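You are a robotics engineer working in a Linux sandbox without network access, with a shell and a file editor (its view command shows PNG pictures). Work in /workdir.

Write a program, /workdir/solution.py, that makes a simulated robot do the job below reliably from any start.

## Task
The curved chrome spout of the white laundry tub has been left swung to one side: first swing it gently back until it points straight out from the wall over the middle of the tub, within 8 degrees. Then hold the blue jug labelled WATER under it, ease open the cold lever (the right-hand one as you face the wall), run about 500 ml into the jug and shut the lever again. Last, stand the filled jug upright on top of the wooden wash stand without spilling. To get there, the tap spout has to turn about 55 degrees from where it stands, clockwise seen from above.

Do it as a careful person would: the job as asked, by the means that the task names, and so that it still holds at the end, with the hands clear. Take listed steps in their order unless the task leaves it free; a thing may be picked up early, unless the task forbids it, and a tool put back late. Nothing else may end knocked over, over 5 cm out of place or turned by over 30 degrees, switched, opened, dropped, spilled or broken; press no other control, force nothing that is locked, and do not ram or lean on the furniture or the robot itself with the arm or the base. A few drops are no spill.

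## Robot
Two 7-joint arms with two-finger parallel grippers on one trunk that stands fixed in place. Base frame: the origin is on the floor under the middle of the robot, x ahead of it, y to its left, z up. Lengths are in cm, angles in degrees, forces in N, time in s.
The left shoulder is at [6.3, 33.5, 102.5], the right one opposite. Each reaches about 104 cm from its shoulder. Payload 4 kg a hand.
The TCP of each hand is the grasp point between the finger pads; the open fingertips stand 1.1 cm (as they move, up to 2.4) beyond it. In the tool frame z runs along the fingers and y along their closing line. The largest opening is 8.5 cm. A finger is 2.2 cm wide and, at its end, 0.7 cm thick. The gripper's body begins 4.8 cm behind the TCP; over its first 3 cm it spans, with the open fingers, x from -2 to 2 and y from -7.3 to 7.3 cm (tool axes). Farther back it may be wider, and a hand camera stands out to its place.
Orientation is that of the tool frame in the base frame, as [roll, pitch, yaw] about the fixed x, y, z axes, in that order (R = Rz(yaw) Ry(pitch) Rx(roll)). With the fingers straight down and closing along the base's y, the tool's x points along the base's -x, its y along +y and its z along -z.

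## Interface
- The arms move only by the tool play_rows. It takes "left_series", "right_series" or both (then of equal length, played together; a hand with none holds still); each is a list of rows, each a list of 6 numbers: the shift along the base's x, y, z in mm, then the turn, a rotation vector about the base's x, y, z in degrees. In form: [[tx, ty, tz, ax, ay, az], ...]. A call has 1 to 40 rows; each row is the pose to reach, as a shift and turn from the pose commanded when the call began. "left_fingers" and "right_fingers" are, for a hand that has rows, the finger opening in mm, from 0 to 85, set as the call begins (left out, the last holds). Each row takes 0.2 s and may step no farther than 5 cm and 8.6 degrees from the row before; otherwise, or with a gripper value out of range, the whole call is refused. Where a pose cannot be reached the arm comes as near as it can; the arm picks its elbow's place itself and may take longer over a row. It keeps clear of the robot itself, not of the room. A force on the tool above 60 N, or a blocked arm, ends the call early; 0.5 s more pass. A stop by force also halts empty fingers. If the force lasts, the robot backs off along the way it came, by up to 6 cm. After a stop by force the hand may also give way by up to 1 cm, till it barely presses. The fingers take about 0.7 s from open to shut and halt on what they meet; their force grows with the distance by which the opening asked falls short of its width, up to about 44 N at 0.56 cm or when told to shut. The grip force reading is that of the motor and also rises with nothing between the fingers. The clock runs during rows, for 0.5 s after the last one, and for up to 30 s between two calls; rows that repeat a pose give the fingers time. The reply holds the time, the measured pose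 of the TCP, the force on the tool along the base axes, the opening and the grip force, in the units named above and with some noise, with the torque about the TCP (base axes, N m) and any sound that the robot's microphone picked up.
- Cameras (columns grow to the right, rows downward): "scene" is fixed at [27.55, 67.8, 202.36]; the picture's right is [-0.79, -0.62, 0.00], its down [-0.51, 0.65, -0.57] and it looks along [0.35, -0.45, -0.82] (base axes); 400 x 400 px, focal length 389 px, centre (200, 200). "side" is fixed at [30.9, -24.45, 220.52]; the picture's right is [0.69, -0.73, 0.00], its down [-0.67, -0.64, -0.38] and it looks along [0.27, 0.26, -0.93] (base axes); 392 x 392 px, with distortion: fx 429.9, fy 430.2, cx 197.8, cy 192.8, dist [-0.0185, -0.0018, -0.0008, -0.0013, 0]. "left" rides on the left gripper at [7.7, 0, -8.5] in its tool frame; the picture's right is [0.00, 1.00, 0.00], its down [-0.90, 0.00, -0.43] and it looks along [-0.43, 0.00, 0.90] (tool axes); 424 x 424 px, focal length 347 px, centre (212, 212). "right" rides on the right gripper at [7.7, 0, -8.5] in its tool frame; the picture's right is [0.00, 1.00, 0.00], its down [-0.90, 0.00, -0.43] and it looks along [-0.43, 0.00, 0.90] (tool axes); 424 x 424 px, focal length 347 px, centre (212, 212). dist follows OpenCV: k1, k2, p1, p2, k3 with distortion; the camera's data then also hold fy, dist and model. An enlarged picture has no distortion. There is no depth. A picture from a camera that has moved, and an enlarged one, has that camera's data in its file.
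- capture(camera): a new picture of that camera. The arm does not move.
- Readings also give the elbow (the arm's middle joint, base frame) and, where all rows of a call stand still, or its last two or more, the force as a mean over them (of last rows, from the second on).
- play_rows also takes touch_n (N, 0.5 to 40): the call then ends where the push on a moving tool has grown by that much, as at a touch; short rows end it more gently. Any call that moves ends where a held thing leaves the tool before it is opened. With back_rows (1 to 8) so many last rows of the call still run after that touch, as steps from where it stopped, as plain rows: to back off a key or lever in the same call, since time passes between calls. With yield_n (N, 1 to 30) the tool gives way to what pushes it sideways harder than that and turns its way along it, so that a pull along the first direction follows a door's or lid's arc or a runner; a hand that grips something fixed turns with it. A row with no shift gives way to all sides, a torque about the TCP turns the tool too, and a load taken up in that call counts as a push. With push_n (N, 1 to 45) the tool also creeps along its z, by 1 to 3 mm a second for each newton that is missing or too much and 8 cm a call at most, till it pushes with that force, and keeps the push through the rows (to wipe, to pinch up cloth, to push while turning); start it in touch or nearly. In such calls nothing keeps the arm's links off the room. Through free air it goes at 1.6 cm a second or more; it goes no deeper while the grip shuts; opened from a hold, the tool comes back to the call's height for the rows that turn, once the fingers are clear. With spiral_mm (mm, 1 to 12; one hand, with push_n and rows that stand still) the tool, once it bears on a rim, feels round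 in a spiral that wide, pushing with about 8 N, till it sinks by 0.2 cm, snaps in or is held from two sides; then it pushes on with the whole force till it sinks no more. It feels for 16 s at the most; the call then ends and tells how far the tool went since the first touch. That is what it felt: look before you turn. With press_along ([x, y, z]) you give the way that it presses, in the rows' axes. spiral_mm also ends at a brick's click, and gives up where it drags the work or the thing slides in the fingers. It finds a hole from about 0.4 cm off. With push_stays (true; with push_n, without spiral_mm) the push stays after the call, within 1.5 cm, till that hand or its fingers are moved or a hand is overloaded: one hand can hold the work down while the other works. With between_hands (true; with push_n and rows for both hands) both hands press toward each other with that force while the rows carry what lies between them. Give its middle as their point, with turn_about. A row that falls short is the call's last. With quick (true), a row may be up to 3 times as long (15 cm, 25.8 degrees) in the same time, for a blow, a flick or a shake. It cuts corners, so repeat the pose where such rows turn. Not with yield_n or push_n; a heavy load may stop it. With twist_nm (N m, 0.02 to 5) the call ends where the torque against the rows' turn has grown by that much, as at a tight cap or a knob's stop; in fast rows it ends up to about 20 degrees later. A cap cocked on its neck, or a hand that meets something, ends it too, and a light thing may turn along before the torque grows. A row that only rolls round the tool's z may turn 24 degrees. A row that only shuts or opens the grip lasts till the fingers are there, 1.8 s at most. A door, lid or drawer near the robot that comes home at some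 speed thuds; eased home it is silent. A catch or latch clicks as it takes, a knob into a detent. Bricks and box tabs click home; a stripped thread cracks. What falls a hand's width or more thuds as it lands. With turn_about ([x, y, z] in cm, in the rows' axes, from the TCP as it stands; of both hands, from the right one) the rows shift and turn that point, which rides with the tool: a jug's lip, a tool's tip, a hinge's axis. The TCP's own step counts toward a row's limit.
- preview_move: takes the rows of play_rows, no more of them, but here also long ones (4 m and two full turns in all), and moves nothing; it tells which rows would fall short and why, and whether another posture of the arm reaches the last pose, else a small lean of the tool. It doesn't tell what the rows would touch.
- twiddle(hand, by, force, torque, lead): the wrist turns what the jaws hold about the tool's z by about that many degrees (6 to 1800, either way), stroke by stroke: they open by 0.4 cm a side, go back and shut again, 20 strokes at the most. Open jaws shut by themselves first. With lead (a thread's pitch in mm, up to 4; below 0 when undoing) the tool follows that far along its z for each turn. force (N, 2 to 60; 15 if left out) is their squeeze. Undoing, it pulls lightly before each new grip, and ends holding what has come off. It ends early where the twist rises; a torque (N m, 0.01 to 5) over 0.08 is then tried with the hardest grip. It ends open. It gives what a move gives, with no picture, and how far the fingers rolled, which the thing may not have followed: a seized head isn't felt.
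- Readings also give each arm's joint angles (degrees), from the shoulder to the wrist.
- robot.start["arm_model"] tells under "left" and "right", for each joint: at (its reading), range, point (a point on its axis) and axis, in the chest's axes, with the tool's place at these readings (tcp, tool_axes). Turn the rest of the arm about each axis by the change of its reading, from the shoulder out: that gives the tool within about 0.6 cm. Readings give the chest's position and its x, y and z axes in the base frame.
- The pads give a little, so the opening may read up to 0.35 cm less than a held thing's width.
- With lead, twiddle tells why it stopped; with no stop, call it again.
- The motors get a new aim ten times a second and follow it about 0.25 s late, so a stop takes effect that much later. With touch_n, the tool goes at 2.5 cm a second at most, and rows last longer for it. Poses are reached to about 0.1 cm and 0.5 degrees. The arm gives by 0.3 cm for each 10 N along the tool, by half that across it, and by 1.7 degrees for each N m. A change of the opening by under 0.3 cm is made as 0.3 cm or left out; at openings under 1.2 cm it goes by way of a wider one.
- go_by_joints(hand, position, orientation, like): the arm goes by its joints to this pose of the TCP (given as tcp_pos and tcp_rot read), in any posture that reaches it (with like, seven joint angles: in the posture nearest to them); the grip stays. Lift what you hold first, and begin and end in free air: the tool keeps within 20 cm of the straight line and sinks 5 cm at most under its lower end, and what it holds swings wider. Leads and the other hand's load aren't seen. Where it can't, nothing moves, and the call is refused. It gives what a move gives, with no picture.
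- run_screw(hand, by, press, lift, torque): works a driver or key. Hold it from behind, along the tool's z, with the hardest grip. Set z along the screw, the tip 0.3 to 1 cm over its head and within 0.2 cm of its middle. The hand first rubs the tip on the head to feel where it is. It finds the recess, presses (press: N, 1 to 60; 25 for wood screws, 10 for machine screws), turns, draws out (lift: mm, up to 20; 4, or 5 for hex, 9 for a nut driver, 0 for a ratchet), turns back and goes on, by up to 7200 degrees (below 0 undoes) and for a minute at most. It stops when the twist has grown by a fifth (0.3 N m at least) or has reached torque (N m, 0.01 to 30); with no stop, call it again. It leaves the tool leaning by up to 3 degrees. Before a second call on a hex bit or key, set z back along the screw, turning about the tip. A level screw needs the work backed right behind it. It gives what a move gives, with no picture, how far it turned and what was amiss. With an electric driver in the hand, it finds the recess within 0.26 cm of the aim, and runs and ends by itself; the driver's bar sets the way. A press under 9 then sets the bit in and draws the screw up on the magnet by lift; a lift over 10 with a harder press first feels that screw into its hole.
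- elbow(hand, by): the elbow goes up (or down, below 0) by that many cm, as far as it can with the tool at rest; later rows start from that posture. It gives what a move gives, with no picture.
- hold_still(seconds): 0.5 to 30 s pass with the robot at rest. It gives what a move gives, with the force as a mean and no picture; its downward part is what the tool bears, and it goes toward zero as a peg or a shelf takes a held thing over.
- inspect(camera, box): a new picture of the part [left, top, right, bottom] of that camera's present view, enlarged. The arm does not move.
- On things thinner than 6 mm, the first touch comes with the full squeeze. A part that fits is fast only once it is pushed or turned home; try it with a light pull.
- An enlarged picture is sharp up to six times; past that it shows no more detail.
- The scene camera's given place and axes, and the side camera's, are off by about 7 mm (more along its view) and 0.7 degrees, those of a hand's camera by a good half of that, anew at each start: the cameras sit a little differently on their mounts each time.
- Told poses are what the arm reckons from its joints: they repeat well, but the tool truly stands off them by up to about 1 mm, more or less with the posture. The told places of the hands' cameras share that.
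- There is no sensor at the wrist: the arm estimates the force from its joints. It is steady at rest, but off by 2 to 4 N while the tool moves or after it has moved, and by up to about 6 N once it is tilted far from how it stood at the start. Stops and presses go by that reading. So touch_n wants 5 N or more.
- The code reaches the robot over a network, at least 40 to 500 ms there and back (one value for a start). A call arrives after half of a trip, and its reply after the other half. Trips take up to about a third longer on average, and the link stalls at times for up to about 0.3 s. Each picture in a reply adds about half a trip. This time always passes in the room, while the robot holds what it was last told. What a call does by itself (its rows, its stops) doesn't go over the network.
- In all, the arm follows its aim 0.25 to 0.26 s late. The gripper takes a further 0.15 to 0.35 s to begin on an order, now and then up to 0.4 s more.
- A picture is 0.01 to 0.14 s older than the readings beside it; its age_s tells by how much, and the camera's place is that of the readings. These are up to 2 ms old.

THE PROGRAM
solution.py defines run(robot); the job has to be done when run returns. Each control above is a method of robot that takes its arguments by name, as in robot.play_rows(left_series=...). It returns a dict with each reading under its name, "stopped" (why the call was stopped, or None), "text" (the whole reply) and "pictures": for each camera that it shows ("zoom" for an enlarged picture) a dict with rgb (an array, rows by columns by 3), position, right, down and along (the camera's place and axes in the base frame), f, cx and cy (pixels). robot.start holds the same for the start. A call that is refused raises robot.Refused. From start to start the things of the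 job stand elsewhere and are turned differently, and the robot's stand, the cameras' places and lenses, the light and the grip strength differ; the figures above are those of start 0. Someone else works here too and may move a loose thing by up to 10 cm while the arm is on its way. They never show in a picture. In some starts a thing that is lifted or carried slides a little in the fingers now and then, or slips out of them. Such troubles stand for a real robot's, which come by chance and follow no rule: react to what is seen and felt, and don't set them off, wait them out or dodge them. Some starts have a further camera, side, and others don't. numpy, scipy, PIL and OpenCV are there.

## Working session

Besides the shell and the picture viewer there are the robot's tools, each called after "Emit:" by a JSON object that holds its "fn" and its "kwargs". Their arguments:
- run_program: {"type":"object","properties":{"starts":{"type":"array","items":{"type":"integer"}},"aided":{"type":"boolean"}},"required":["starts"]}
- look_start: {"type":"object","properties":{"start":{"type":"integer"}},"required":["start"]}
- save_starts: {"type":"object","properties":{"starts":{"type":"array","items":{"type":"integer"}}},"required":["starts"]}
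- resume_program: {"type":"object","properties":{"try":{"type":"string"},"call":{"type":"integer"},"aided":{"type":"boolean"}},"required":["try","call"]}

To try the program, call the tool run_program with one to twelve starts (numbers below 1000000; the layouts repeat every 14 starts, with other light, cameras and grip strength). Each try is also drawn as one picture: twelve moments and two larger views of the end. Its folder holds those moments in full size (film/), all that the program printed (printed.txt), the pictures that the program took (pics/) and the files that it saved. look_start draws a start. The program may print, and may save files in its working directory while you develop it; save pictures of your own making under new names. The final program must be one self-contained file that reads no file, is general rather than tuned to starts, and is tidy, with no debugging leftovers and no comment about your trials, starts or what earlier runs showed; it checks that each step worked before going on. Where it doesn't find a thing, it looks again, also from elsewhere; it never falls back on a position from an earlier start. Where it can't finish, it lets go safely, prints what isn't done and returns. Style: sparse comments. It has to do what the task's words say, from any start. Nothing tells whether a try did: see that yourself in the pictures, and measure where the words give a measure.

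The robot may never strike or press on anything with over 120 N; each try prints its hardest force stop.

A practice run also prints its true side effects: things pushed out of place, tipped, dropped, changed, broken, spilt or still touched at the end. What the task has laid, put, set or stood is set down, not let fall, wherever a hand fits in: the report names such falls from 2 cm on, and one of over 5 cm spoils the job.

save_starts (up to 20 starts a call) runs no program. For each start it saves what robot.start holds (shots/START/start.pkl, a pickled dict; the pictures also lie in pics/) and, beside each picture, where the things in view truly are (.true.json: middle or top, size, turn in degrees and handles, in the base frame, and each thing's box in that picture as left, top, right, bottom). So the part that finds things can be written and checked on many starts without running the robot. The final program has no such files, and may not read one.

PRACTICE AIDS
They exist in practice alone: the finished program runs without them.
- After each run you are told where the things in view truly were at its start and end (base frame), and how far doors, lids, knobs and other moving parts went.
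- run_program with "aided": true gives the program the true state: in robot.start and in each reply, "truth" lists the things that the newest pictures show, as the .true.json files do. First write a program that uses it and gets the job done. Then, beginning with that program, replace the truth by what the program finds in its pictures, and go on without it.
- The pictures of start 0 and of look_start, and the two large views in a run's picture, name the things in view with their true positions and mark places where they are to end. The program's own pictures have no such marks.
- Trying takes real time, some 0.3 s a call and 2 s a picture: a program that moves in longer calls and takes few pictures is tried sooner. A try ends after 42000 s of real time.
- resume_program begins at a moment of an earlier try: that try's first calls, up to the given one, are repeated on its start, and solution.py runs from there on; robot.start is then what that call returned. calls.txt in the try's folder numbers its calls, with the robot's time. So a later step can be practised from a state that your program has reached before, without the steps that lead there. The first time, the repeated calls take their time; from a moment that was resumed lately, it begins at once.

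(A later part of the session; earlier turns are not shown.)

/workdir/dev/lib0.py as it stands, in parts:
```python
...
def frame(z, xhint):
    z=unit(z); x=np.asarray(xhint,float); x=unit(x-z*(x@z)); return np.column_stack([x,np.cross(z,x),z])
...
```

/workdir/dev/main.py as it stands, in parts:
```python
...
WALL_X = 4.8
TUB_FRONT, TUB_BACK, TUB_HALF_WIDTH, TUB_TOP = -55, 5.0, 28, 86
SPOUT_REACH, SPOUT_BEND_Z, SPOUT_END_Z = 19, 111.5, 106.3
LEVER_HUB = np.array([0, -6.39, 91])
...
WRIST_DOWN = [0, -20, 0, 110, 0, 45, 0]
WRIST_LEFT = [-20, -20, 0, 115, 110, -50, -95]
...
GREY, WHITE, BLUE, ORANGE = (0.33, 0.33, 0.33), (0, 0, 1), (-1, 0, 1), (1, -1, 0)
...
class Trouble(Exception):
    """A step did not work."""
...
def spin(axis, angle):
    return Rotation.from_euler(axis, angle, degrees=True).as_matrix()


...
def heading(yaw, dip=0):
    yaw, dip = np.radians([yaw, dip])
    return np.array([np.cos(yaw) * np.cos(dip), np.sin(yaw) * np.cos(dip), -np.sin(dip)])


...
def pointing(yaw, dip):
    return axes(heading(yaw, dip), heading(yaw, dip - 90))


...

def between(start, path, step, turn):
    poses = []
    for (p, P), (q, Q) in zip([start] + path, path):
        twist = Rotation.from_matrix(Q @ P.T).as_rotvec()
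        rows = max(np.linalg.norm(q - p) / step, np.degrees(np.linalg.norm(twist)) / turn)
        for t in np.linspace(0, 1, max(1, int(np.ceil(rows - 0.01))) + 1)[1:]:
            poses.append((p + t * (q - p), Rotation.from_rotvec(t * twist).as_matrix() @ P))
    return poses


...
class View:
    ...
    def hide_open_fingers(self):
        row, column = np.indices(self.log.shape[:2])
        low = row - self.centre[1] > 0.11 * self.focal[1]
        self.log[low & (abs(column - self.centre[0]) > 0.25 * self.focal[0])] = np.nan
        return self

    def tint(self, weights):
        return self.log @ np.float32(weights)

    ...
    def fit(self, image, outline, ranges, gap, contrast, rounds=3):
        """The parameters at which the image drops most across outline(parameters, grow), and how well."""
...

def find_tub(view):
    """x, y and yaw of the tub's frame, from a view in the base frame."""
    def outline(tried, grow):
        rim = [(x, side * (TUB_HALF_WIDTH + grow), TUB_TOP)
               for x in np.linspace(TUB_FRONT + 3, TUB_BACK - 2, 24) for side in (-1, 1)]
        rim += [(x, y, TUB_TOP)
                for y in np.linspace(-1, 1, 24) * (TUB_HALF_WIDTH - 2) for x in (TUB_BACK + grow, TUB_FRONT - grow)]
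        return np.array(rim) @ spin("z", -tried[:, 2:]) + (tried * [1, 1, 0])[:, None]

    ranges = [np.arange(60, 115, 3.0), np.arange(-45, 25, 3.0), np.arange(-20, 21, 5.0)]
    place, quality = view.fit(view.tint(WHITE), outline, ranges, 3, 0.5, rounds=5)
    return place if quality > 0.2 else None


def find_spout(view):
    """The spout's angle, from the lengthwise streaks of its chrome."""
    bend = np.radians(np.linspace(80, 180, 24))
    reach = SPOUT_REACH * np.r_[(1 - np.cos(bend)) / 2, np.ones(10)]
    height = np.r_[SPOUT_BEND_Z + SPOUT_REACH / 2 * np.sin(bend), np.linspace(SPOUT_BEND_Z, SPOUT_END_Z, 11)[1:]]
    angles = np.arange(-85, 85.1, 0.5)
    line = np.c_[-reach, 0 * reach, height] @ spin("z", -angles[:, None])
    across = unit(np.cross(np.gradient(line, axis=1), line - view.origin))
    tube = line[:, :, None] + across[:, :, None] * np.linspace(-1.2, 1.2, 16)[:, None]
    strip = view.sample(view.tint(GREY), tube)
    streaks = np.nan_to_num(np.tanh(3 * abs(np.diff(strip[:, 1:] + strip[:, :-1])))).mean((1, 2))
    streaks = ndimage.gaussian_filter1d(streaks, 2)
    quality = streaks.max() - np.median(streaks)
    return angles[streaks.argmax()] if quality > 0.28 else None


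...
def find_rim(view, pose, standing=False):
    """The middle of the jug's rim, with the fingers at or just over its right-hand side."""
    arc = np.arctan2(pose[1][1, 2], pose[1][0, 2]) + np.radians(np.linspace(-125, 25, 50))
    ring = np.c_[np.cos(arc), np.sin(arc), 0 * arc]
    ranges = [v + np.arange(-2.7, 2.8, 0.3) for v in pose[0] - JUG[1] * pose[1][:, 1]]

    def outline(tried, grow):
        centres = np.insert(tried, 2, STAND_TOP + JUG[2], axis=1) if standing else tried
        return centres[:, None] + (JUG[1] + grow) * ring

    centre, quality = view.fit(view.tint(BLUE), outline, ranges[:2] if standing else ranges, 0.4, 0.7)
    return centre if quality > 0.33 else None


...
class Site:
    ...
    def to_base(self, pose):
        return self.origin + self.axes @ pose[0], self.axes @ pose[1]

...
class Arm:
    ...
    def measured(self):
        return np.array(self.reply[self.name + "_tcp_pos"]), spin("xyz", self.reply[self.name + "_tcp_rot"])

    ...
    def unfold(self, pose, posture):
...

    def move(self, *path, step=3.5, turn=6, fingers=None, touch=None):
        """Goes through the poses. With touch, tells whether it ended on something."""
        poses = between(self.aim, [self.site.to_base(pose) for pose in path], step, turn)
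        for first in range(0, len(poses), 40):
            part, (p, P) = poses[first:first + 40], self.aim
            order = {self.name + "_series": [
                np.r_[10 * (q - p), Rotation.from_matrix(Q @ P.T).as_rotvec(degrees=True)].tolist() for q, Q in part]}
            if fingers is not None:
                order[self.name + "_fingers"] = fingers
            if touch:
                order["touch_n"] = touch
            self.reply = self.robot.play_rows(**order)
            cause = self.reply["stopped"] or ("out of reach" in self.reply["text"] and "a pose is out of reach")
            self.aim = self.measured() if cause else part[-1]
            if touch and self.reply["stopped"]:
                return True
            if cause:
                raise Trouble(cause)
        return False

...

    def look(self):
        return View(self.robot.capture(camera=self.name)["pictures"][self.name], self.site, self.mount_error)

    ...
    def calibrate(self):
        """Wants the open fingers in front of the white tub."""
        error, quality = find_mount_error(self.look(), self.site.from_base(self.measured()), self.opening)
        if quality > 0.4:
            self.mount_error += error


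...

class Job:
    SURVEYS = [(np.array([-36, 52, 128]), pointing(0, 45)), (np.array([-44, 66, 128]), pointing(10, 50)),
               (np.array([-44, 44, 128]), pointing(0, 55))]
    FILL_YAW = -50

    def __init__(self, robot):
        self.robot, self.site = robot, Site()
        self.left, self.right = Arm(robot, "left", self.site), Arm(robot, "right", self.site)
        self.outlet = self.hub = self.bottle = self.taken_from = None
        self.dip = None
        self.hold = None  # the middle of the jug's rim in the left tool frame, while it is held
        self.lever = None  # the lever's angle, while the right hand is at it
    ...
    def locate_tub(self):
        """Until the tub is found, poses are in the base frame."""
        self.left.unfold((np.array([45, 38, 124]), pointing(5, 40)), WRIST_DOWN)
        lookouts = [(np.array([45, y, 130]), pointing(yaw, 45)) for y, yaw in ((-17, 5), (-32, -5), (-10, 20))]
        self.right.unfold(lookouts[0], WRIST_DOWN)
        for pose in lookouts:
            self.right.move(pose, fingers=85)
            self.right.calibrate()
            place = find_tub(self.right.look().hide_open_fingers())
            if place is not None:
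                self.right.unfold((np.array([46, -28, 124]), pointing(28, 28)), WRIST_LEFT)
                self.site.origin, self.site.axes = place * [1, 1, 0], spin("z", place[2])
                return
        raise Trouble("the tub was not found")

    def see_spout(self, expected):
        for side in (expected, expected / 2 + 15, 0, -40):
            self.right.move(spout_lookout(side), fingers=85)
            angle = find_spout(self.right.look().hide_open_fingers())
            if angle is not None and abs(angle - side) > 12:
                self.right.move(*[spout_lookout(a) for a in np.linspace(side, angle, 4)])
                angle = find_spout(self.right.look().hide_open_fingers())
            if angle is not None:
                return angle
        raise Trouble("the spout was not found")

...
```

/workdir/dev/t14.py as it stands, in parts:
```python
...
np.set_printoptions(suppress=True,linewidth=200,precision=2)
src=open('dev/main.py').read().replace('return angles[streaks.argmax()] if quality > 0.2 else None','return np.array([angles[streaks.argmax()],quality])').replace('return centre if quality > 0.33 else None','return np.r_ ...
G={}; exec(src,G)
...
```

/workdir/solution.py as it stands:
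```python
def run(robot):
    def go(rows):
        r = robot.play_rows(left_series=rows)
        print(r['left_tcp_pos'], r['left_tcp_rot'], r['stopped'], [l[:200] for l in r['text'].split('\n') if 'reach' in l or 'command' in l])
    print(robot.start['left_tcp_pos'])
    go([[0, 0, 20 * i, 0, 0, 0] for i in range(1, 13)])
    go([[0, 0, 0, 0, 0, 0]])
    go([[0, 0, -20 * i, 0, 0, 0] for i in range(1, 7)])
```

```bash
cd /workdir && cp dev/main.py dev/main_v3.py && python - <<'E'
s=open('dev/main.py').read()
def rep(a,b):
    global s
    assert s.count(a)==1,(s.count(a),a); s=s.replace(a,b)
rep('''TUB_FRONT, TUB_BACK, TUB_HALF_WIDTH, TUB_TOP = -55, 5.0, 28, 86
''','''TUB_BACK, TUB_HALF_WIDTH, TUB_TOP = 5.0, 28, 86
DRAIN, DRAIN_RADIUS = np.array([-27, 0, 54]), 4.2
''')
a=s.index('def find_tub'); b=s.index('def find_spout')
s=s[:a]+'''def find_tub(view):
    """x, y and yaw of the tub's frame, from its sides, back and drain in a view in the base frame."""
    ring = np.array([heading(angle) for angle in np.arange(0, 360, 22.5)])

    def outline(tried, grow):
        sides = [(x, side * (TUB_HALF_WIDTH + grow), TUB_TOP)
                 for x in np.linspace(-30, TUB_BACK - 2, 16) for side in (-1, 1)]
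        back = [(TUB_BACK + grow, y, TUB_TOP) for y in np.linspace(-1, 1, 24) * (TUB_HALF_WIDTH - 2)]
        edges = np.r_[sides, back, DRAIN + (DRAIN_RADIUS - grow) * ring]
        return edges @ spin("z", -tried[:, 2:]) + (tried * [1, 1, 0])[:, None]

    ranges = [np.arange(60, 115, 2.0), np.arange(-45, 25, 2.0), np.arange(-20, 21, 5.0)]
    place, quality = view.fit(view.tint(WHITE), outline, ranges, 2.2, 0.5, rounds=5)
    return place if quality > 0.3 else None


'''+s[b:]
rep('if quality > 0.28 else','if quality > 0.33 else')
a=s.index('    def move(self'); b=s.index('    def look(self)')
s=s[:a]+'''    def play(self, poses, fingers=None, touch=None):
        p, P = self.aim
        rows = [np.r_[10 * (q - p), Rotation.from_matrix(Q @ P.T).as_rotvec(degrees=True)].tolist() for q, Q in poses]
        order = {self.name + "_series": rows, self.name + "_fingers": fingers, "touch_n": touch}
        self.reply = self.robot.play_rows(**{key: value for key, value in order.items() if value is not None})
        self.aim = self.measured() if self.reply["stopped"] else poses[-1]
        return self.reply["stopped"]

    def move(self, *path, step=3.5, turn=6, fingers=None, touch=None):
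        """Goes through the poses. With touch, tells whether it ended on something."""
        poses = between(self.aim, [self.site.to_base(pose) for pose in path], step, turn)
        for first in range(0, len(poses), 40):
            stopped = self.play(poses[first:first + 40], fingers, touch)
            if stopped and touch:
                return True
            if stopped:
                raise Trouble(stopped)
            if "out of reach" in self.reply["text"]:
                self.aim = self.measured()
                if not close(self.aim, poses[-1]):
                    raise Trouble("a pose is out of reach")
                break
        return False

    def grip(self, fingers):
        self.play([self.aim], fingers)
        return self.opening

'''+s[b:]
rep('''def between(start''','''def close(pose, other):
    twist = Rotation.from_matrix(pose[1] @ other[1].T).magnitude()
    return np.linalg.norm(pose[0] - other[0]) < 1 and np.degrees(twist) < 6


def between(start''')
a=s.index('        lookouts = [(np.array([45, y, 130])'); b=s.index('    def see_spout')
s=s[:a]+'''        self.right.unfold(self.TUB_LOOKOUTS[0], WRIST_DOWN)
        self.right.grip(85)
        self.right.calibrate()
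        place = self.see_tub()
        self.right.unfold((np.array([46, -28, 124]), pointing(28, 28)), WRIST_LEFT)
        self.site.origin, self.site.axes = place * [1, 1, 0], spin("z", place[2])

    def see_tub(self):
        """Looks until two views agree."""
        places = []
        for pose in self.TUB_LOOKOUTS:
            self.right.move(pose)
            place = find_tub(self.right.look().hide_open_fingers())
            if place is None:
                continue
            for other in places:
                if np.all(abs(place - other) < [2, 2, 3]):
                    return (place + other) / 2
            places.append(place)
        raise Trouble("the tub was not found")

'''+s[b:]
rep('''class Job:
''','''class Job:
    TUB_LOOKOUTS = [(np.array([45, y, 130]), pointing(yaw, 45))
                    for y, yaw in ((-17, 5), (-30, 18), (-10, 20), (-10, -5), (-32, -5))]
''')
open('dev/main.py','w').write(s)
E
cat dev/main.py dev/tail.py > solution.py; python -c "import solution"; python -m pyflakes dev/main.py 2>&1 | head; awk 'length>120' dev/main.py
```

```text
python3.13: No module named pyflakes
```

Emit:
{"fn": "run_program", "kwargs": {"starts": [153,151,160,164,167,165,154,155,156,157,158,159]}}

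```text
start 153: the program ran to its end; ended at 203 s after 87 calls; force stops 0; side effects: none; picture: runs/015_start153/film.png
truly, at the start (base frame, cm): tap spout middle [73.7, -21.4, 113.0], turned to 55.0 degrees (shut 0.0, open 60.0); water jug middle [76.7, 44.7, 97.0], turned -30.0 degrees; wash stand top [56.0, 38.0, 90.0], turned -90.0 degrees; wash sponge middle [39.0, 27.0, 91.8]; hand cleaner pump middle [71.1, 27.0, 110.6], slid to -0.0 (shut 0.0, open 2.2); muddy hub cover middle [39.0, 47.3, 91.6], turned -90.0 degrees
truly, at the end (base frame, cm): tap spout middle [70.4, -15.1, 113.0], turned to 0.3 degrees (shut 0.0, open 60.0); water jug middle [56.8, 38.4, 97.0], turned -34.0 degrees; wash stand top [56.0, 38.0, 90.0], turned -90.0 degrees; cold tap middle [78.2, -21.4, 93.1], turned to -0.0 degrees (shut 0.0, open 85.0); hand cleaner pump middle [71.1, 27.0, 110.6], slid to -0.0 (shut 0.0, open 2.2); hardware tin middle [76.7, 50.6, 135.0], turned -91.0 degrees; safety goggles middle [78.4, 27.8, 142.7], turned 90.0 degrees; wash sponge middle [39.0, 27.0, 91.8]; muddy hub cover middle [39.0, 47.3, 91.6], turned -90.0 degrees; hot tap middle [78.2, -8.7, 93.1], turned to 0.0 degrees (shut 0.0, open 85.0); hardware tin middle [77.2, 62.3, 135.0], turned -93.0 degrees; hand cleaner bottle middle [74.0, 27.0, 98.5], turned -90.0 degrees
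truly, parts that move: tap spout turns from 0 (shut) to 60 (open) degrees: 55 at the start, 0.3 to 55 on the way, 0.3 at the end; hand cleaner pump slides from 0 (shut) to 22 (open) mm: -0 at the start, -0 to -0 on the way, -0 at the end; cold tap turns from 0 (shut) to 85 (open) degrees: -0 at the start, -0 to 29.7 on the way, -0 at the end; hot tap turns from 0 (shut) to 85 (open) degrees: 0 at the start, 0 to 0 on the way, 0 at the end
The jug stands on the wash stand; its water line shows about 508 ml.

start 151: the program ran to its end; ended at 168 s after 73 calls; force stops 0; side effects: none; picture: runs/015_start151/film.png
truly, at the start (base frame, cm): tap spout middle [83.7, -21.4, 113.0], turned to 55.0 degrees (shut 0.0, open 60.0); water jug middle [68.5, 28.7, 97.0], turned 151.0 degrees; wash stand top [66.0, 38.0, 90.0], turned -90.0 degrees; wash sponge middle [49.0, 27.0, 91.8]
truly, at the end (base frame, cm): tap spout middle [80.4, -14.9, 113.0], turned to -1.0 degrees (shut 0.0, open 60.0); water jug middle [66.9, 38.9, 97.0], turned 151.0 degrees; wash stand top [66.0, 38.0, 90.0], turned -90.0 degrees; cold tap middle [88.2, -21.4, 93.1], turned to -0.0 degrees (shut 0.0, open 85.0); hand cleaner pump middle [81.1, 27.0, 110.6], slid to -0.0 (shut 0.0, open 2.2); hardware tin middle [86.7, 50.6, 135.0], turned -91.0 degrees; safety goggles middle [88.4, 27.8, 142.7], turned 90.0 degrees; wash sponge middle [49.0, 27.0, 91.8]; hot tap middle [88.2, -8.7, 93.1], turned to 0.0 degrees (shut 0.0, open 85.0); muddy hub cover middle [49.0, 54.0, 91.6], turned -90.0 degrees; hardware tin middle [87.2, 62.3, 135.0], turned -93.0 degrees; hand cleaner bottle middle [84.0, 27.0, 98.5], turned -90.0 degrees
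truly, parts that move: tap spout turns from 0 (shut) to 60 (open) degrees: 55 at the start, -1 to 55 on the way, -1 at the end; hand cleaner pump slides from 0 (shut) to 22 (open) mm: -0 at the start, -0 to -0 on the way, -0 at the end; cold tap turns from 0 (shut) to 85 (open) degrees: -0 at the start, -0 to 29.6 on the way, -0 at the end; hot tap turns from 0 (shut) to 85 (open) degrees: 0 at the start, 0 to 0 on the way, 0 at the end
The jug stands on the wash stand; its water line shows about 496 ml.

start 160: the program ran to its end; ended at 170 s after 87 calls; force stops 0; side effects: none; picture: runs/015_start160/film.png
truly, at the start (base frame, cm): tap spout middle [88.7, -21.4, 113.0], turned to 55.0 degrees (shut 0.0, open 60.0); water jug middle [67.5, 47.1, 97.0], turned 179.0 degrees; wash stand top [71.0, 38.0, 90.0], turned -90.0 degrees; wash sponge middle [54.0, 27.0, 91.8]
truly, at the end (base frame, cm): tap spout middle [85.4, -14.8, 113.0], turned to -1.4 degrees (shut 0.0, open 60.0); water jug middle [72.1, 38.9, 97.0], turned 58.0 degrees; wash stand top [71.0, 38.0, 90.0], turned -90.0 degrees; cold tap middle [93.2, -21.4, 93.1], turned to -0.0 degrees (shut 0.0, open 85.0); hand cleaner pump middle [86.1, 27.0, 110.6], slid to -0.0 (shut 0.0, open 2.2); hardware tin middle [91.7, 50.6, 135.0], turned -91.0 degrees; wash sponge middle [54.0, 27.0, 91.8]; muddy hub cover middle [54.0, 44.6, 91.6], turned -90.0 degrees; safety goggles middle [93.4, 27.8, 142.7], turned 90.0 degrees; hot tap middle [93.2, -8.7, 93.1], turned to 0.0 degrees (shut 0.0, open 85.0); hand cleaner bottle middle [89.0, 27.0, 98.5], turned -90.0 degrees
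truly, parts that move: tap spout turns from 0 (shut) to 60 (open) degrees: 55 at the start, -1.4 to 55 on the way, -1.4 at the end; hand cleaner pump slides from 0 (shut) to 22 (open) mm: -0 at the start, -0 to -0 on the way, -0 at the end; cold tap turns from 0 (shut) to 85 (open) degrees: -0 at the start, -0 to 30.2 on the way, -0 at the end; hot tap turns from 0 (shut) to 85 (open) degrees: 0 at the start, 0 to 0 on the way, 0 at the end
The jug stands on the wash stand; its water line shows about 520 ml.

start 164: the program ran to its end; ended at 181 s after 74 calls; force stops 0; side effects: none; picture: runs/015_start164/film.png
truly, at the start (base frame, cm): tap spout middle [78.7, -16.4, 113.0], turned to 55.0 degrees (shut 0.0, open 60.0); water jug middle [42.2, 46.7, 97.0], turned -97.0 degrees; wash stand top [61.0, 43.0, 90.0], turned -90.0 degrees; wash sponge middle [44.0, 32.0, 91.8]
truly, at the end (base frame, cm): tap spout middle [75.4, -9.8, 113.0], turned to -1.4 degrees (shut 0.0, open 60.0); water jug middle [61.4, 44.3, 97.0], turned -99.0 degrees; wash stand top [61.0, 43.0, 90.0], turned -90.0 degrees; cold tap middle [83.2, -16.4, 93.1], turned to -0.0 degrees (shut 0.0, open 85.0); hand cleaner pump middle [76.1, 32.0, 110.6], slid to -0.0 (shut 0.0, open 2.2); hardware tin middle [81.7, 55.6, 135.0], turned -91.0 degrees; wash sponge middle [44.0, 32.0, 91.8]; safety goggles middle [83.4, 32.8, 142.7], turned 90.0 degrees; hot tap middle [83.2, -3.7, 93.1], turned to 0.0 degrees (shut 0.0, open 85.0); muddy hub cover middle [44.0, 59.8, 91.6], turned -90.0 degrees; hand cleaner bottle middle [79.0, 32.0, 98.5], turned -90.0 degrees
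truly, parts that move: tap spout turns from 0 (shut) to 60 (open) degrees: 55 at the start, -1.4 to 55 on the way, -1.4 at the end; hand cleaner pump slides from 0 (shut) to 22 (open) mm: -0 at the start, -0 to -0 on the way, -0 at the end; cold tap turns from 0 (shut) to 85 (open) degrees: -0 at the start, -0 to 30.2 on the way, -0 at the end; hot tap turns from 0 (shut) to 85 (open) degrees: 0 at the start, 0 to 0 on the way, 0 at the end
The jug stands on the wash stand; its water line shows about 516 ml.

start 167: the program ran to its end; ended at 193 s after 88 calls; force stops 0; side effects: none; picture: runs/015_start167/film.png
truly, at the start (base frame, cm): tap spout middle [73.7, -21.4, 113.0], turned to 55.0 degrees (shut 0.0, open 60.0); water jug middle [76.7, 44.7, 97.0], turned -30.0 degrees; wash stand top [56.0, 38.0, 90.0], turned -90.0 degrees; wash sponge middle [39.0, 27.0, 91.8]; hand cleaner pump middle [71.1, 27.0, 110.6], slid to -0.0 (shut 0.0, open 2.2); muddy hub cover middle [39.0, 47.3, 91.6], turned -90.0 degrees
truly, at the end (base frame, cm): tap spout middle [70.4, -15.0, 113.0], turned to -0.0 degrees (shut 0.0, open 60.0); water jug middle [58.4, 37.9, 97.0], turned -36.0 degrees; wash stand top [56.0, 38.0, 90.0], turned -90.0 degrees; cold tap middle [78.2, -21.4, 93.1], turned to -0.0 degrees (shut 0.0, open 85.0); hand cleaner pump middle [71.1, 27.0, 110.6], slid to -0.0 (shut 0.0, open 2.2); hardware tin middle [76.7, 50.6, 135.0], turned -91.0 degrees; safety goggles middle [78.4, 27.8, 142.7], turned 90.0 degrees; wash sponge middle [39.0, 27.0, 91.8]; muddy hub cover middle [39.0, 47.3, 91.6], turned -90.0 degrees; hot tap middle [78.2, -8.7, 93.1], turned to 0.0 degrees (shut 0.0, open 85.0); hardware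 tin middle [77.2, 62.3, 135.0], turned -93.0 degrees; hand cleaner bottle middle [74.0, 27.0, 98.5], turned -90.0 degrees
truly, parts that move: tap spout turns from 0 (shut) to 60 (open) degrees: 55 at the start, -0 to 55 on the way, -0 at the end; hand cleaner pump slides from 0 (shut) to 22 (open) mm: -0 at the start, -0 to -0 on the way, -0 at the end; cold tap turns from 0 (shut) to 85 (open) degrees: -0 at the start, -0 to 29.7 on the way, -0 at the end; hot tap turns from 0 (shut) to 85 (open) degrees: 0 at the start, 0 to 0 on the way, 0 at the end
The jug stands on the wash stand; its water line shows about 492 ml.

start 165: the program ran to its end; ended at 158 s after 75 calls; force stops 0; side effects: none; picture: runs/015_start165/film.png
truly, at the start (base frame, cm): tap spout middle [83.7, -21.4, 113.0], turned to 55.0 degrees (shut 0.0, open 60.0); water jug middle [68.5, 28.7, 97.0], turned 151.0 degrees; wash stand top [66.0, 38.0, 90.0], turned -90.0 degrees; wash sponge middle [49.0, 27.0, 91.8]
truly, at the end (base frame, cm): tap spout middle [80.4, -14.9, 113.0], turned to -0.7 degrees (shut 0.0, open 60.0); water jug middle [67.5, 38.5, 97.0], turned 145.0 degrees; wash stand top [66.0, 38.0, 90.0], turned -90.0 degrees; cold tap middle [88.2, -21.4, 93.1], turned to -0.0 degrees (shut 0.0, open 85.0); hand cleaner pump middle [81.1, 27.0, 110.6], slid to -0.0 (shut 0.0, open 2.2); hardware tin middle [86.7, 50.6, 135.0], turned -91.0 degrees; wash sponge middle [49.0, 27.0, 91.8]; safety goggles middle [88.4, 27.8, 142.7], turned 90.0 degrees; hot tap middle [88.2, -8.7, 93.1], turned to 0.0 degrees (shut 0.0, open 85.0); muddy hub cover middle [49.0, 54.0, 91.6], turned -90.0 degrees; hardware tin middle [87.2, 62.3, 135.0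], turned -93.0 degrees; hand cleaner bottle middle [84.0, 27.0, 98.5], turned -90.0 degrees
truly, parts that move: tap spout turns from 0 (shut) to 60 (open) degrees: 55 at the start, -0.7 to 55 on the way, -0.7 at the end; hand cleaner pump slides from 0 (shut) to 22 (open) mm: -0 at the start, -0 to -0 on the way, -0 at the end; cold tap turns from 0 (shut) to 85 (open) degrees: -0 at the start, -0 to 29.9 on the way, -0 at the end; hot tap turns from 0 (shut) to 85 (open) degrees: 0 at the start, 0 to 0 on the way, 0 at the end
The jug stands on the wash stand; its water line shows about 500 ml.

start 154: the program ran to its end; ended at 154 s after 75 calls; force stops 0; side effects: none; picture: runs/015_start154/film.png
truly, at the start (base frame, cm): tap spout middle [83.7, -16.4, 113.0], turned to 55.0 degrees (shut 0.0, open 60.0); water jug middle [47.5, 45.8, 97.0], turned 43.0 degrees; wash stand top [66.0, 43.0, 90.0], turned -90.0 degrees; wash sponge middle [49.0, 32.0, 91.8]
truly, at the end (base frame, cm): tap spout middle [80.4, -9.9, 113.0], turned to -0.8 degrees (shut 0.0, open 60.0); water jug middle [66.9, 43.9, 97.0], turned 39.0 degrees; wash stand top [66.0, 43.0, 90.0], turned -90.0 degrees; cold tap middle [88.2, -16.4, 93.1], turned to -0.0 degrees (shut 0.0, open 85.0); hand cleaner pump middle [81.1, 32.0, 110.6], slid to -0.0 (shut 0.0, open 2.2); hardware tin middle [86.7, 55.6, 135.0], turned -91.0 degrees; wash sponge middle [49.0, 32.0, 91.8]; safety goggles middle [88.4, 32.8, 142.7], turned 90.0 degrees; hot tap middle [88.2, -3.7, 93.1], turned to 0.0 degrees (shut 0.0, open 85.0); muddy hub cover middle [49.0, 62.9, 91.6], turned -90.0 degrees; hardware tin middle [87.2, 67.3, 135.0], turned -93.0 degrees; hand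 cleaner bottle middle [84.0, 32.0, 98.5], turned -90.0 degrees
truly, parts that move: tap spout turns from 0 (shut) to 60 (open) degrees: 55 at the start, -0.8 to 55 on the way, -0.8 at the end; hand cleaner pump slides from 0 (shut) to 22 (open) mm: -0 at the start, -0 to -0 on the way, -0 at the end; cold tap turns from 0 (shut) to 85 (open) degrees: -0 at the start, -0 to 29.7 on the way, -0 at the end; hot tap turns from 0 (shut) to 85 (open) degrees: 0 at the start, 0 to 0 on the way, 0 at the end
The jug stands on the wash stand; its water line shows about 512 ml.

start 155: the program ran to its end; ended at 192 s after 93 calls; force stops 0; side effects: none; picture: runs/015_start155/film.png
truly, at the start (base frame, cm): tap spout middle [78.7, -21.4, 113.0], turned to 55.0 degrees (shut 0.0, open 60.0); water jug middle [82.1, 45.0, 97.0], turned -64.0 degrees; wash stand top [61.0, 38.0, 90.0], turned -90.0 degrees; wash sponge middle [44.0, 27.0, 91.8]; hand cleaner pump middle [76.1, 27.0, 110.6], slid to -0.0 (shut 0.0, open 2.2)
truly, at the end (base frame, cm): tap spout middle [75.4, -15.1, 113.0], turned to 0.6 degrees (shut 0.0, open 60.0); water jug middle [61.6, 38.6, 97.0], turned -74.0 degrees; wash stand top [61.0, 38.0, 90.0], turned -90.0 degrees; cold tap middle [83.2, -21.4, 93.1], turned to -0.0 degrees (shut 0.0, open 85.0); hand cleaner pump middle [76.1, 27.0, 110.6], slid to -0.0 (shut 0.0, open 2.2); hardware tin middle [81.7, 50.6, 135.0], turned -91.0 degrees; wash sponge middle [44.0, 27.0, 91.8]; safety goggles middle [83.4, 27.8, 142.7], turned 90.0 degrees; hot tap middle [83.2, -8.7, 93.1], turned to 0.0 degrees (shut 0.0, open 85.0); muddy hub cover middle [44.0, 59.5, 91.6], turned -90.0 degrees; hardware tin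 middle [82.2, 62.3, 135.0], turned -93.0 degrees; hand cleaner bottle middle [79.0, 27.0, 98.5], turned -90.0 degrees
truly, parts that move: tap spout turns from 0 (shut) to 60 (open) degrees: 55 at the start, 0.6 to 55 on the way, 0.6 at the end; hand cleaner pump slides from 0 (shut) to 22 (open) mm: -0 at the start, -0 to -0 on the way, -0 at the end; cold tap turns from 0 (shut) to 85 (open) degrees: -0 at the start, -0 to 29.6 on the way, -0 at the end; hot tap turns from 0 (shut) to 85 (open) degrees: 0 at the start, 0 to 0 on the way, 0 at the end
The jug stands on the wash stand; its water line shows about 504 ml.

start 156: the program ran to its end; ended at 163 s after 74 calls; force stops 0; side effects: none; picture: runs/015_start156/film.png
truly, at the start (base frame, cm): tap spout middle [88.7, -21.4, 113.0], turned to 55.0 degrees (shut 0.0, open 60.0); water jug middle [75.8, 25.9, 97.0], turned -109.0 degrees; wash stand top [71.0, 38.0, 90.0], turned -90.0 degrees; wash sponge middle [54.0, 27.0, 91.8]
truly, at the end (base frame, cm): tap spout middle [85.4, -14.9, 113.0], turned to -1.1 degrees (shut 0.0, open 60.0); water jug middle [71.1, 38.9, 97.0], turned -108.0 degrees; wash stand top [71.0, 38.0, 90.0], turned -90.0 degrees; cold tap middle [93.2, -21.4, 93.1], turned to -0.0 degrees (shut 0.0, open 85.0); hand cleaner pump middle [86.1, 27.0, 110.6], slid to -0.0 (shut 0.0, open 2.2); wash sponge middle [54.0, 27.0, 91.8]; hardware tin middle [91.7, 50.6, 135.0], turned -91.0 degrees; safety goggles middle [93.4, 27.8, 142.7], turned 90.0 degrees; muddy hub cover middle [54.0, 50.3, 91.6], turned -90.0 degrees; hot tap middle [93.2, -8.7, 93.1], turned to 0.0 degrees (shut 0.0, open 85.0); hand cleaner bottle middle [89.0, 27.0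, 98.5], turned -90.0 degrees
truly, parts that move: tap spout turns from 0 (shut) to 60 (open) degrees: 55 at the start, -1.1 to 55 on the way, -1.1 at the end; hand cleaner pump slides from 0 (shut) to 22 (open) mm: -0 at the start, -0 to -0 on the way, -0 at the end; cold tap turns from 0 (shut) to 85 (open) degrees: -0 at the start, -0 to 29.8 on the way, -0 at the end; hot tap turns from 0 (shut) to 85 (open) degrees: 0 at the start, 0 to 0 on the way, 0 at the end
The jug stands on the wash stand; its water line shows about 512 ml.

start 157: the program ran to its end; ended at 181 s after 72 calls; force stops 0; side effects: none; picture: runs/015_start157/film.png
truly, at the start (base frame, cm): tap spout middle [78.7, -16.4, 113.0], turned to 55.0 degrees (shut 0.0, open 60.0); water jug middle [55.3, 33.2, 97.0], turned -61.0 degrees; wash stand top [61.0, 43.0, 90.0], turned -90.0 degrees; wash sponge middle [44.0, 32.0, 91.8]; muddy hub cover middle [44.0, 48.9, 91.6], turned -90.0 degrees
truly, at the end (base frame, cm): tap spout middle [75.4, -9.7, 113.0], turned to -2.4 degrees (shut 0.0, open 60.0); water jug middle [63.9, 43.9, 97.0], turned -69.0 degrees; wash stand top [61.0, 43.0, 90.0], turned -90.0 degrees; cold tap middle [83.2, -16.4, 93.1], turned to 0.1 degrees (shut 0.0, open 85.0); hand cleaner pump middle [76.1, 32.0, 110.6], slid to -0.0 (shut 0.0, open 2.2); hardware tin middle [81.7, 55.6, 135.0], turned -91.0 degrees; muddy hub cover middle [44.0, 48.9, 91.6], turned -90.0 degrees; wash sponge middle [44.0, 32.0, 91.8]; safety goggles middle [83.4, 32.8, 142.7], turned 90.0 degrees; hot tap middle [83.2, -3.7, 93.1], turned to 0.0 degrees (shut 0.0, open 85.0); hardware tin middle [82.2, 67.3, 135.0], turned -93.0 degrees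; hand cleaner bottle middle [79.0, 32.0, 98.5], turned -90.0 degrees
truly, parts that move: tap spout turns from 0 (shut) to 60 (open) degrees: 55 at the start, -2.4 to 55 on the way, -2.4 at the end; hand cleaner pump slides from 0 (shut) to 22 (open) mm: -0 at the start, -0 to -0 on the way, -0 at the end; cold tap turns from 0 (shut) to 85 (open) degrees: -0 at the start, -0 to 30.4 on the way, 0.1 at the end; hot tap turns from 0 (shut) to 85 (open) degrees: 0 at the start, 0 to 0 on the way, 0 at the end
The jug stands on the wash stand; its water line shows about 504 ml.

start 158: the program ran to its end; ended at 164 s after 75 calls; force stops 0; side effects: none; picture: runs/015_start158/film.png
truly, at the start (base frame, cm): tap spout middle [88.7, -21.4, 113.0], turned to 55.0 degrees (shut 0.0, open 60.0); water jug middle [76.3, 24.3, 97.0], turned 170.0 degrees; wash stand top [71.0, 38.0, 90.0], turned -90.0 degrees; wash sponge middle [54.0, 27.0, 91.8]
truly, at the end (base frame, cm): tap spout middle [85.4, -15.1, 113.0], turned to 0.5 degrees (shut 0.0, open 60.0); water jug middle [72.9, 38.2, 97.0], turned 157.0 degrees; wash stand top [71.0, 38.0, 90.0], turned -90.0 degrees; cold tap middle [93.2, -21.4, 93.1], turned to -0.0 degrees (shut 0.0, open 85.0); hand cleaner pump middle [86.1, 27.0, 110.6], slid to -0.0 (shut 0.0, open 2.2); wash sponge middle [54.0, 27.0, 91.8]; hardware tin middle [91.7, 50.6, 135.0], turned -91.0 degrees; muddy hub cover middle [54.0, 45.5, 91.6], turned -90.0 degrees; safety goggles middle [93.4, 27.8, 142.7], turned 90.0 degrees; hot tap middle [93.2, -8.7, 93.1], turned to 0.0 degrees (shut 0.0, open 85.0); hand cleaner bottle middle [89.0, 27.0, 98.5], turned -90.0 degrees
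truly, parts that move: tap spout turns from 0 (shut) to 60 (open) degrees: 55 at the start, 0.5 to 55 on the way, 0.5 at the end; hand cleaner pump slides from 0 (shut) to 22 (open) mm: -0 at the start, -0 to -0 on the way, -0 at the end; cold tap turns from 0 (shut) to 85 (open) degrees: -0 at the start, -0 to 29.8 on the way, -0 at the end; hot tap turns from 0 (shut) to 85 (open) degrees: 0 at the start, 0 to 0 on the way, 0 at the end
The jug stands on the wash stand; its water line shows about 540 ml.

start 159: the program ran to its end; ended at 184 s after 93 calls; force stops 0; side effects: none; picture: runs/015_start159/film.png
truly, at the start (base frame, cm): tap spout middle [78.7, -21.4, 113.0], turned to 55.0 degrees (shut 0.0, open 60.0); water jug middle [73.3, 44.9, 97.0], turned 119.0 degrees; wash stand top [61.0, 38.0, 90.0], turned -90.0 degrees; wash sponge middle [44.0, 27.0, 91.8]; muddy hub cover middle [48.6, 41.0, 91.6], turned -90.0 degrees; hand cleaner pump middle [76.1, 27.0, 110.6], slid to -0.0 (shut 0.0, open 2.2)
truly, at the end (base frame, cm): tap spout middle [75.4, -14.7, 113.0], turned to -2.1 degrees (shut 0.0, open 60.0); water jug middle [68.6, 45.3, 97.0], turned 106.0 degrees; wash stand top [61.0, 38.0, 90.0], turned -90.0 degrees; cold tap middle [83.2, -21.4, 93.1], turned to -0.0 degrees (shut 0.0, open 85.0); hand cleaner pump middle [76.1, 27.0, 110.6], slid to -0.0 (shut 0.0, open 2.2); muddy hub cover middle [48.6, 41.0, 91.6], turned -90.0 degrees; wash sponge middle [44.0, 27.0, 91.8]; hardware tin middle [81.7, 50.6, 135.0], turned -91.0 degrees; safety goggles middle [83.4, 27.8, 142.7], turned 90.0 degrees; hot tap middle [83.2, -8.7, 93.1], turned to 0.0 degrees (shut 0.0, open 85.0); hardware tin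 middle [82.2, 62.3, 135.0], turned -93.0 degrees
truly, parts that move: tap spout turns from 0 (shut) to 60 (open) degrees: 55 at the start, -2.1 to 55 on the way, -2.1 at the end; hand cleaner pump slides from 0 (shut) to 22 (open) mm: -0 at the start, -0 to -0 on the way, -0 at the end; cold tap turns from 0 (shut) to 85 (open) degrees: -0 at the start, -0 to 30.1 on the way, -0 at the end; hot tap turns from 0 (shut) to 85 (open) degrees: 0 at the start, 0 to 0 on the way, 0 at the end
The jug stands on the wash stand; its water line shows about 504 ml.
```

```bash
cd /workdir && cp dev/main.py dev/main_v4.py && python dev/brief.py 015
```

```text
151 M0.65 T[88.31,-15.19,-0.62]0.64 T[88.44,-15.06,-0.47]0.66 S54.5 S0.0 C[0.02,-7.28] M0.52 j.82 b.38 (0,60) r.89 r.69 r.68 r.54 DRAW_WATER SHUT_TAP !! hand out of reach,approached as far as the arm can: row 1 (row 1: the arm can't take that pose from this posture; short by 0.0 cm and 3.0 degrees)"] r.53 r.53 (0,60) r.69 PUT_DOWN r.63 LEAVE_JUG j.82 w.16 | W 433.0 | J [ 30  50  29 110  32  57  39] [ 29  62  22 125 121  85 102] F 6 16
153 M0.66 T[78.69,-15.0,-0.16]0.51 T[78.81,-15.0,-0.47]0.47 S53.5 S0.0 C[-0.32,-7.13] M0.5 j.77 b.42 (-20,45) r.84 r.75 r.69 PUT_DOWN r.61 LEAVE_JUG j.83 b.43 (0,60) r.87 r.64 r.68 r.49 DRAW_WATER SHUT_TAP !! hand out of reach,approached as far as the arm can: row 1 (row 1: the arm can't take that pose from this posture; short by 0.0 cm and 3.0 degrees)"] r.48 r.49 (0,60) r.66 PUT_DOWN r.44 LEAVE_JUG j.78 w.17 | W 478.0 | J [ 34  40  39 120  63  62  88] [ 28  54  30 136 120 100 102] F 8 21
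154 M0.66 T[88.62,-9.81,0.0]0.67 T[88.56,-9.75,0.16]0.65 S53.5 S-0.5 C[-0.19,-7.47] M0.52 j.75 b.42 (0,60) r.87 r.7 r.66 r.5 DRAW_WATER SHUT_TAP r.49 r.49 (0,60) r.67 PUT_DOWN r.57 LEAVE_JUG j.8 w.17 | W 513.0 | J [ 31  44  22 120  39  58  50] [ 28  62  22 125 120  81 102] F 7 20
155 M0.62 T[83.38,-15.12,0.16]0.58 T[83.56,-15.06,-0.16]0.56 S53.0 S0.0 C[-0.16,-7.04] M0.54 j.77 b.42 (-20,45) r.85 r.79 r.68 PUT_DOWN r.56 LEAVE_JUG j.78 b.43 (0,60) r.18 j.8 b.43 (0,60) r.83 r.61 r.7 r.5 DRAW_WATER SHUT_TAP r.49 r.52 (0,60) r.7 PUT_DOWN r.57 LEAVE_JUG j.74 w.17 | W 446.0 | J [ 38  46  38 116  57  60  84] [ 28  58  27 131 120  91 102] F 6 19
156 M0.6 T[93.0,-15.0,0.0]0.65 T[92.94,-14.94,0.16]0.63 S54.5 S-1.0 C[0.28,-7.25] M0.51 j.76 b.39 (0,60) r.9 r.68 r.67 r.49 DRAW_WATER SHUT_TAP r.49 r.5 (0,60) r.66 PUT_DOWN r.59 LEAVE_JUG j.76 w.18 | W 395.0 | J [ 30  56  26 107  26  58  31] [ 29  70  25 118 120  81 102] F 9 10
157 M0.65 T[83.25,-9.44,-0.47]0.53 T[83.0,-9.5,-0.16]0.57 S55.5 S-1.0 C[0.03,-7.64] M0.5 j.8 b.41 (0,60) r.9 r.71 r.68 r.53 DRAW_WATER SHUT_TAP r.51 r.53 (0,60) r.68 PUT_DOWN r.59 LEAVE_JUG j.79 w.17 | W 657.0 | J [ 29  38  24 113  40  62  53] [ 24  57  28 132 120  89 102] F 7 8
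158 M0.63 T[92.94,-15.5,-0.31]0.65 T[93.06,-15.56,-0.31]0.59 S54.0 S0.0 C[0.34,-6.7] M0.51 j.75 b.41 (0,60) r.9 r.71 r.68 r.52 DRAW_WATER SHUT_TAP r.55 r.52 (0,60) r.65 PUT_DOWN r.62 LEAVE_JUG j.83 w.19 | W 497.0 | J [ 31  57  28 108  22  59  26] [ 29  69  28 118 120  81 103] F 7 22
159 M0.59 T[82.56,-14.94,-0.47]0.53 T[82.56,-15.06,-0.47]0.49 S56.0 S-1.0 C[0.56,-7.31] M0.49 j.85 b.43 (-10,60) r.18 j.79 b.42 (-20,45) r.84 r.78 r.79 PUT_DOWN r.64 LEAVE_JUG j.89 b.41 (0,60) r.86 r.68 r.68 r.49 DRAW_WATER SHUT_TAP !! hand out of reach,approached as far as the arm can: row 1 (row 1: the arm can't take that pose from this posture; short by 0.0 cm and 3.0 degrees)"] r.47 r.47 (0,60) r.61 PUT_DOWN r.52 LEAVE_JUG j.86 w.28 | W 524.0 | J [ 35  42  34 108  55  60  76] [ 28  57  28 132 120  92 102] F 8 18
160 M0.62 T[93.19,-14.88,-0.16]0.63 T[93.06,-14.94,-0.31]0.65 S54.5 S-1.0 C[0.18,-7.27] M0.48 j.85 b.43 (0,60) r.89 r.62 r.56 LOST LEAVE_JUG j.85 b.43 (0,60) r.86 r.6 r.6 r.44 DRAW_WATER SHUT_TAP r.44 r.44 (0,60) r.64 PUT_DOWN r.57 LEAVE_JUG j.81 w.18 | W 386.0 | J [ 31  55  25 108  25  58  30] [ 29  70  23 118 121  81 102] F 7 9
164 M0.66 T[83.38,-9.56,0.0]0.56 T[83.25,-9.69,-0.16]0.6 S55.0 S-1.0 C[-0.07,-7.45] M0.51 j.71 b.44 (0,60) r.88 r.66 r.66 r.51 DRAW_WATER SHUT_TAP r.49 r.53 (0,60) r.66 PUT_DOWN r.59 LEAVE_JUG j.73 w.17 | W 524.0 | J [ 36  38  24 127  36  61  51] [ 23  57  28 132 120  88 102] F 9 8
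165 M0.61 T[88.5,-14.88,0.16]0.69 T[88.25,-14.81,0.0]0.63 S54.0 S-0.5 C[-0.21,-7.44] M0.53 j.83 b.39 (0,60) r.9 r.71 r.68 r.52 DRAW_WATER SHUT_TAP r.5 r.48 (0,60) r.62 PUT_DOWN r.56 LEAVE_JUG j.84 w.18 | W 412.0 | J [ 30  50  28 111  29  57  35] [ 30  63  25 125 120  85 102] F 7 15
167 M0.66 T[78.62,-15.0,-0.16]0.54 T[78.62,-14.88,-0.47]0.47 S54.0 S0.0 C[-0.26,-7.25] M0.52 j.76 b.39 (-20,45) r.84 r.77 r.73 PUT_DOWN r.59 LEAVE_JUG j.82 b.4 (0,60) r.86 r.64 r.7 r.51 DRAW_WATER SHUT_TAP r.49 r.51 (0,60) r.67 PUT_DOWN r.5 LEAVE_JUG j.79 w.14 | W 503.0 | J [ 34  40  39 120  64  62  87] [ 27  54  30 137 120 100 103] F 8 16
```

View /workdir/runs/015_start160/film.png

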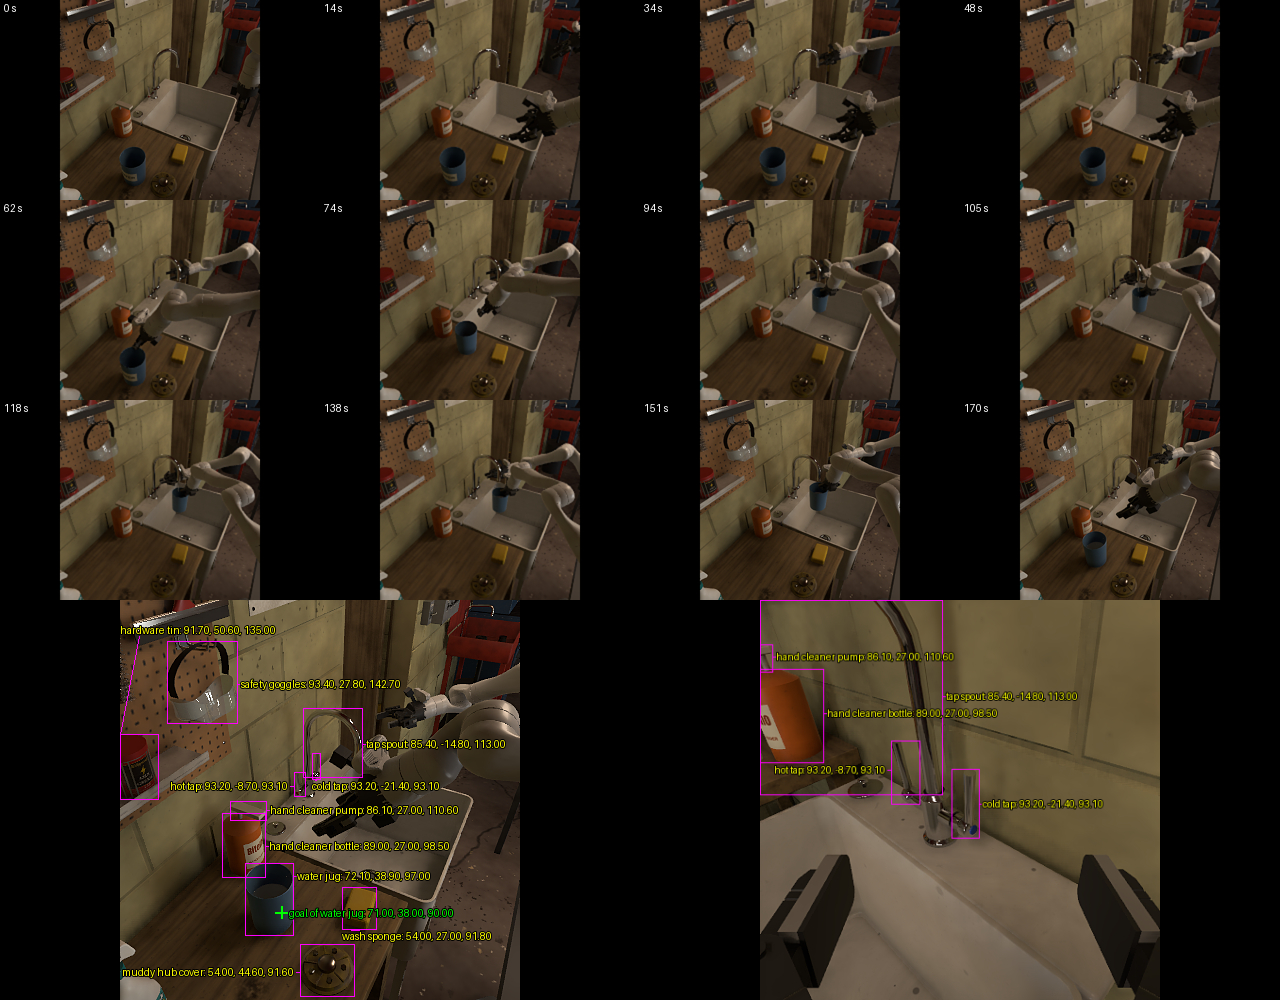

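```bash
cd /workdir && grep -n -B16 -A12 'check_hold -> 0' runs/015_start160/log.txt | cut -c1-260; echo; grep -n -B8 -A5 'check_hold -> 0' runs/012_start141/log.txt | cut -c1-260; echo; sed -n '/>> draw_water/,/>> stand_jug/p' runs/015_start158/log.txt | cut -c1-140
```

```text
49-  pic 9 left left
50-fit -> ([-25.91, 61.91], 0.89)
51-find_rim -> [-25.91, 61.91]
52-   l 65.0 [67.4, 42.0, 102.0] F [-1.2, 2.7, 2.1] o 3.23 0.1 J [-14, 25, -4, 87, -7, 38, 16]  
53-  pic 10 left left
54-fit -> ([-25.91, 61.89], 0.62)
55-find_rim -> [-25.91, 61.89]
56-   l 66.4 [67.4, 41.9, 102.1] F [0.4, 3.0, 4.4] o 0.8 20.9 J [-13, 25, -3, 87, -7, 38, 15]  
57-   l 68.8 [70.4, 42.0, 106.8] F [-0.4, 2.2, -0.6] o 0.64 20.6 J [-12, 27, -2, 75, -6, 49, 13]  
58-  pic 11 left left
59-fit -> ([-22.95, 61.92, 108.6], 0.56)
60-find_rim -> [-22.95, 61.92, 108.6]
61-check_hold -> 1.0
62-   hold [0.87, -5.16, -1.58]
63-pick_jug -> 1.0
64-   l 72.0 [66.9, 19.1, 107.0] F [-0.1, 2.3, 2.3] o 0.0 15.6 J [2, 24, -10, 80, -3, 47, 14] stopped in row 13 (left hand): the held thing left the tool; the commanded pose is now the measured one ['stopped in row 13 (left hand): the held thing left the tool;
65:check_hold -> 0.0
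66-   hold None
67:check_hold -> 0.0
68-   hold None
69->> leave_jug
70-   l 73.4 [67.0, 19.1, 107.0] F [-0.1, 1.6, 0.9] o 4.0 0.1 J [2, 24, -10, 80, -3, 47, 14]  
71-   l 74.1 [66.9, 19.1, 108.0] F [-1.2, 3.9, 1.4] o 4.0 0.1 J [2, 24, -10, 78, -3, 49, 14]  
72->> pick_jug
73-   l 77.2 [57.3, 37.2, 127.9] F [-1.7, 2.2, 2.0] o 8.51 0.1 J [-10, -2, -2, 82, -7, 56, 10]  
74-  pic 12 left left
75-fit -> ([-21.88, 45.12], 0.85)
76-find_jug -> [-21.88, 45.12]
77-fit -> ([-4.12, 41.88], 0.43)
78-find_bottle -> [-4.12, 41.88]
79-choose_pinch -> (0.0, 60.0)

54-   l 70.3 [77.3, 40.2, 108.1] F [-0.4, -0.5, -0.6] o 0.79 27.3 J [-15, 32, 3, 72, -41, 44, 59]  
55-  pic 11 left left
56-fit -> ([-3.87, 59.72, 108.55], 0.66)
57-find_rim -> [-3.87, 59.72, 108.55]
58-check_hold -> 1.0
59-   hold [0.53, -5.01, -0.11]
60->> put_down
61-   l 74.1 [60.7, 38.5, 107.0] F [-1.0, -0.9, 1.0] o 0.0 22.8 J [-24, 12, -3, 106, -50, 37, 76] stopped in row 14 (left hand): the held thing left the tool; the commanded pose is now the measured one ['stopped in row 14 (left hand): the held thing left the t
62:check_hold -> 0.0
63-   hold None
64:check_hold -> 0.0
65-   hold None
66->> leave_jug
67-   l 75.6 [60.7, 38.6, 107.0] F [-0.5, -0.8, 0.9] o 4.0 0.1 J [-23, 12, -3, 106, -50, 37, 76]  
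68-   l 76.5 [60.7, 38.6, 108.0] F [-0.3, -0.7, 0.2] o 4.0 0.1 J [-23, 12, -2, 105, -49, 38, 74]  
69-pick_jug -> 0.0

>> draw_water
  hold 93.0 294 0.89
   r 96.0 [89.7, -22.4, 97.2] F [7.7, 1.3, 2.9] o 1.29 33.9 J [-9, 66, 4, 60, 74, -62, -34]  
  hold 97.7 328 0.89
  hold 99.4 364 0.89
  hold 101.0 402 0.89
  hold 102.7 440 0.89
  hold 104.4 475 0.89
  hold 106.0 505 0.89
  hold 107.6 538 0.82
  hold 109.3 572 0.82
  hold 110.9 609 0.82
  hold 112.6 641 0.82
  hold 114.2 674 0.82
  hold 115.9 705 0.82
   r 120.7 [93.0, -22.6, 98.0] F [-21.5, -1.4, 1.6] o 1.35 33.8 J [-9, 69, 4, 49, 78, -59, -68]  
draw_water -> 503.57
>> shut_tap
   r 122.8 [93.0, -22.6, 98.0] F [-1.3, -0.5, 1.6] o 4.03 0.0 J [-9, 69, 3, 50, 78, -58, -67]  
   r 124.6 [88.1, -28.4, 99.1] F [0.3, 0.1, -0.4] o 4.03 0.1 J [-15, 64, 3, 61, 79, -65, -64]  
  hold 127.8 786 0.82
  hold 130.9 788 0.82
  hold 134.1 788 0.82
  hold 137.2 791 0.82
  pic 13 left left
fit -> ([-20.76, 0.26, 97.39], 0.55)
find_rim -> [-20.76, 0.26, 97.39]
check_hold -> 1.0
   hold [0.58, -5.12, -1.26]
   r 140.0 [75.3, -40.9, 108.8] F [-0.9, -0.1, 0.1] o 8.51 0.0 J [-29, 47, 6, 77, 87, -79, -61]  
>> stand_jug
```

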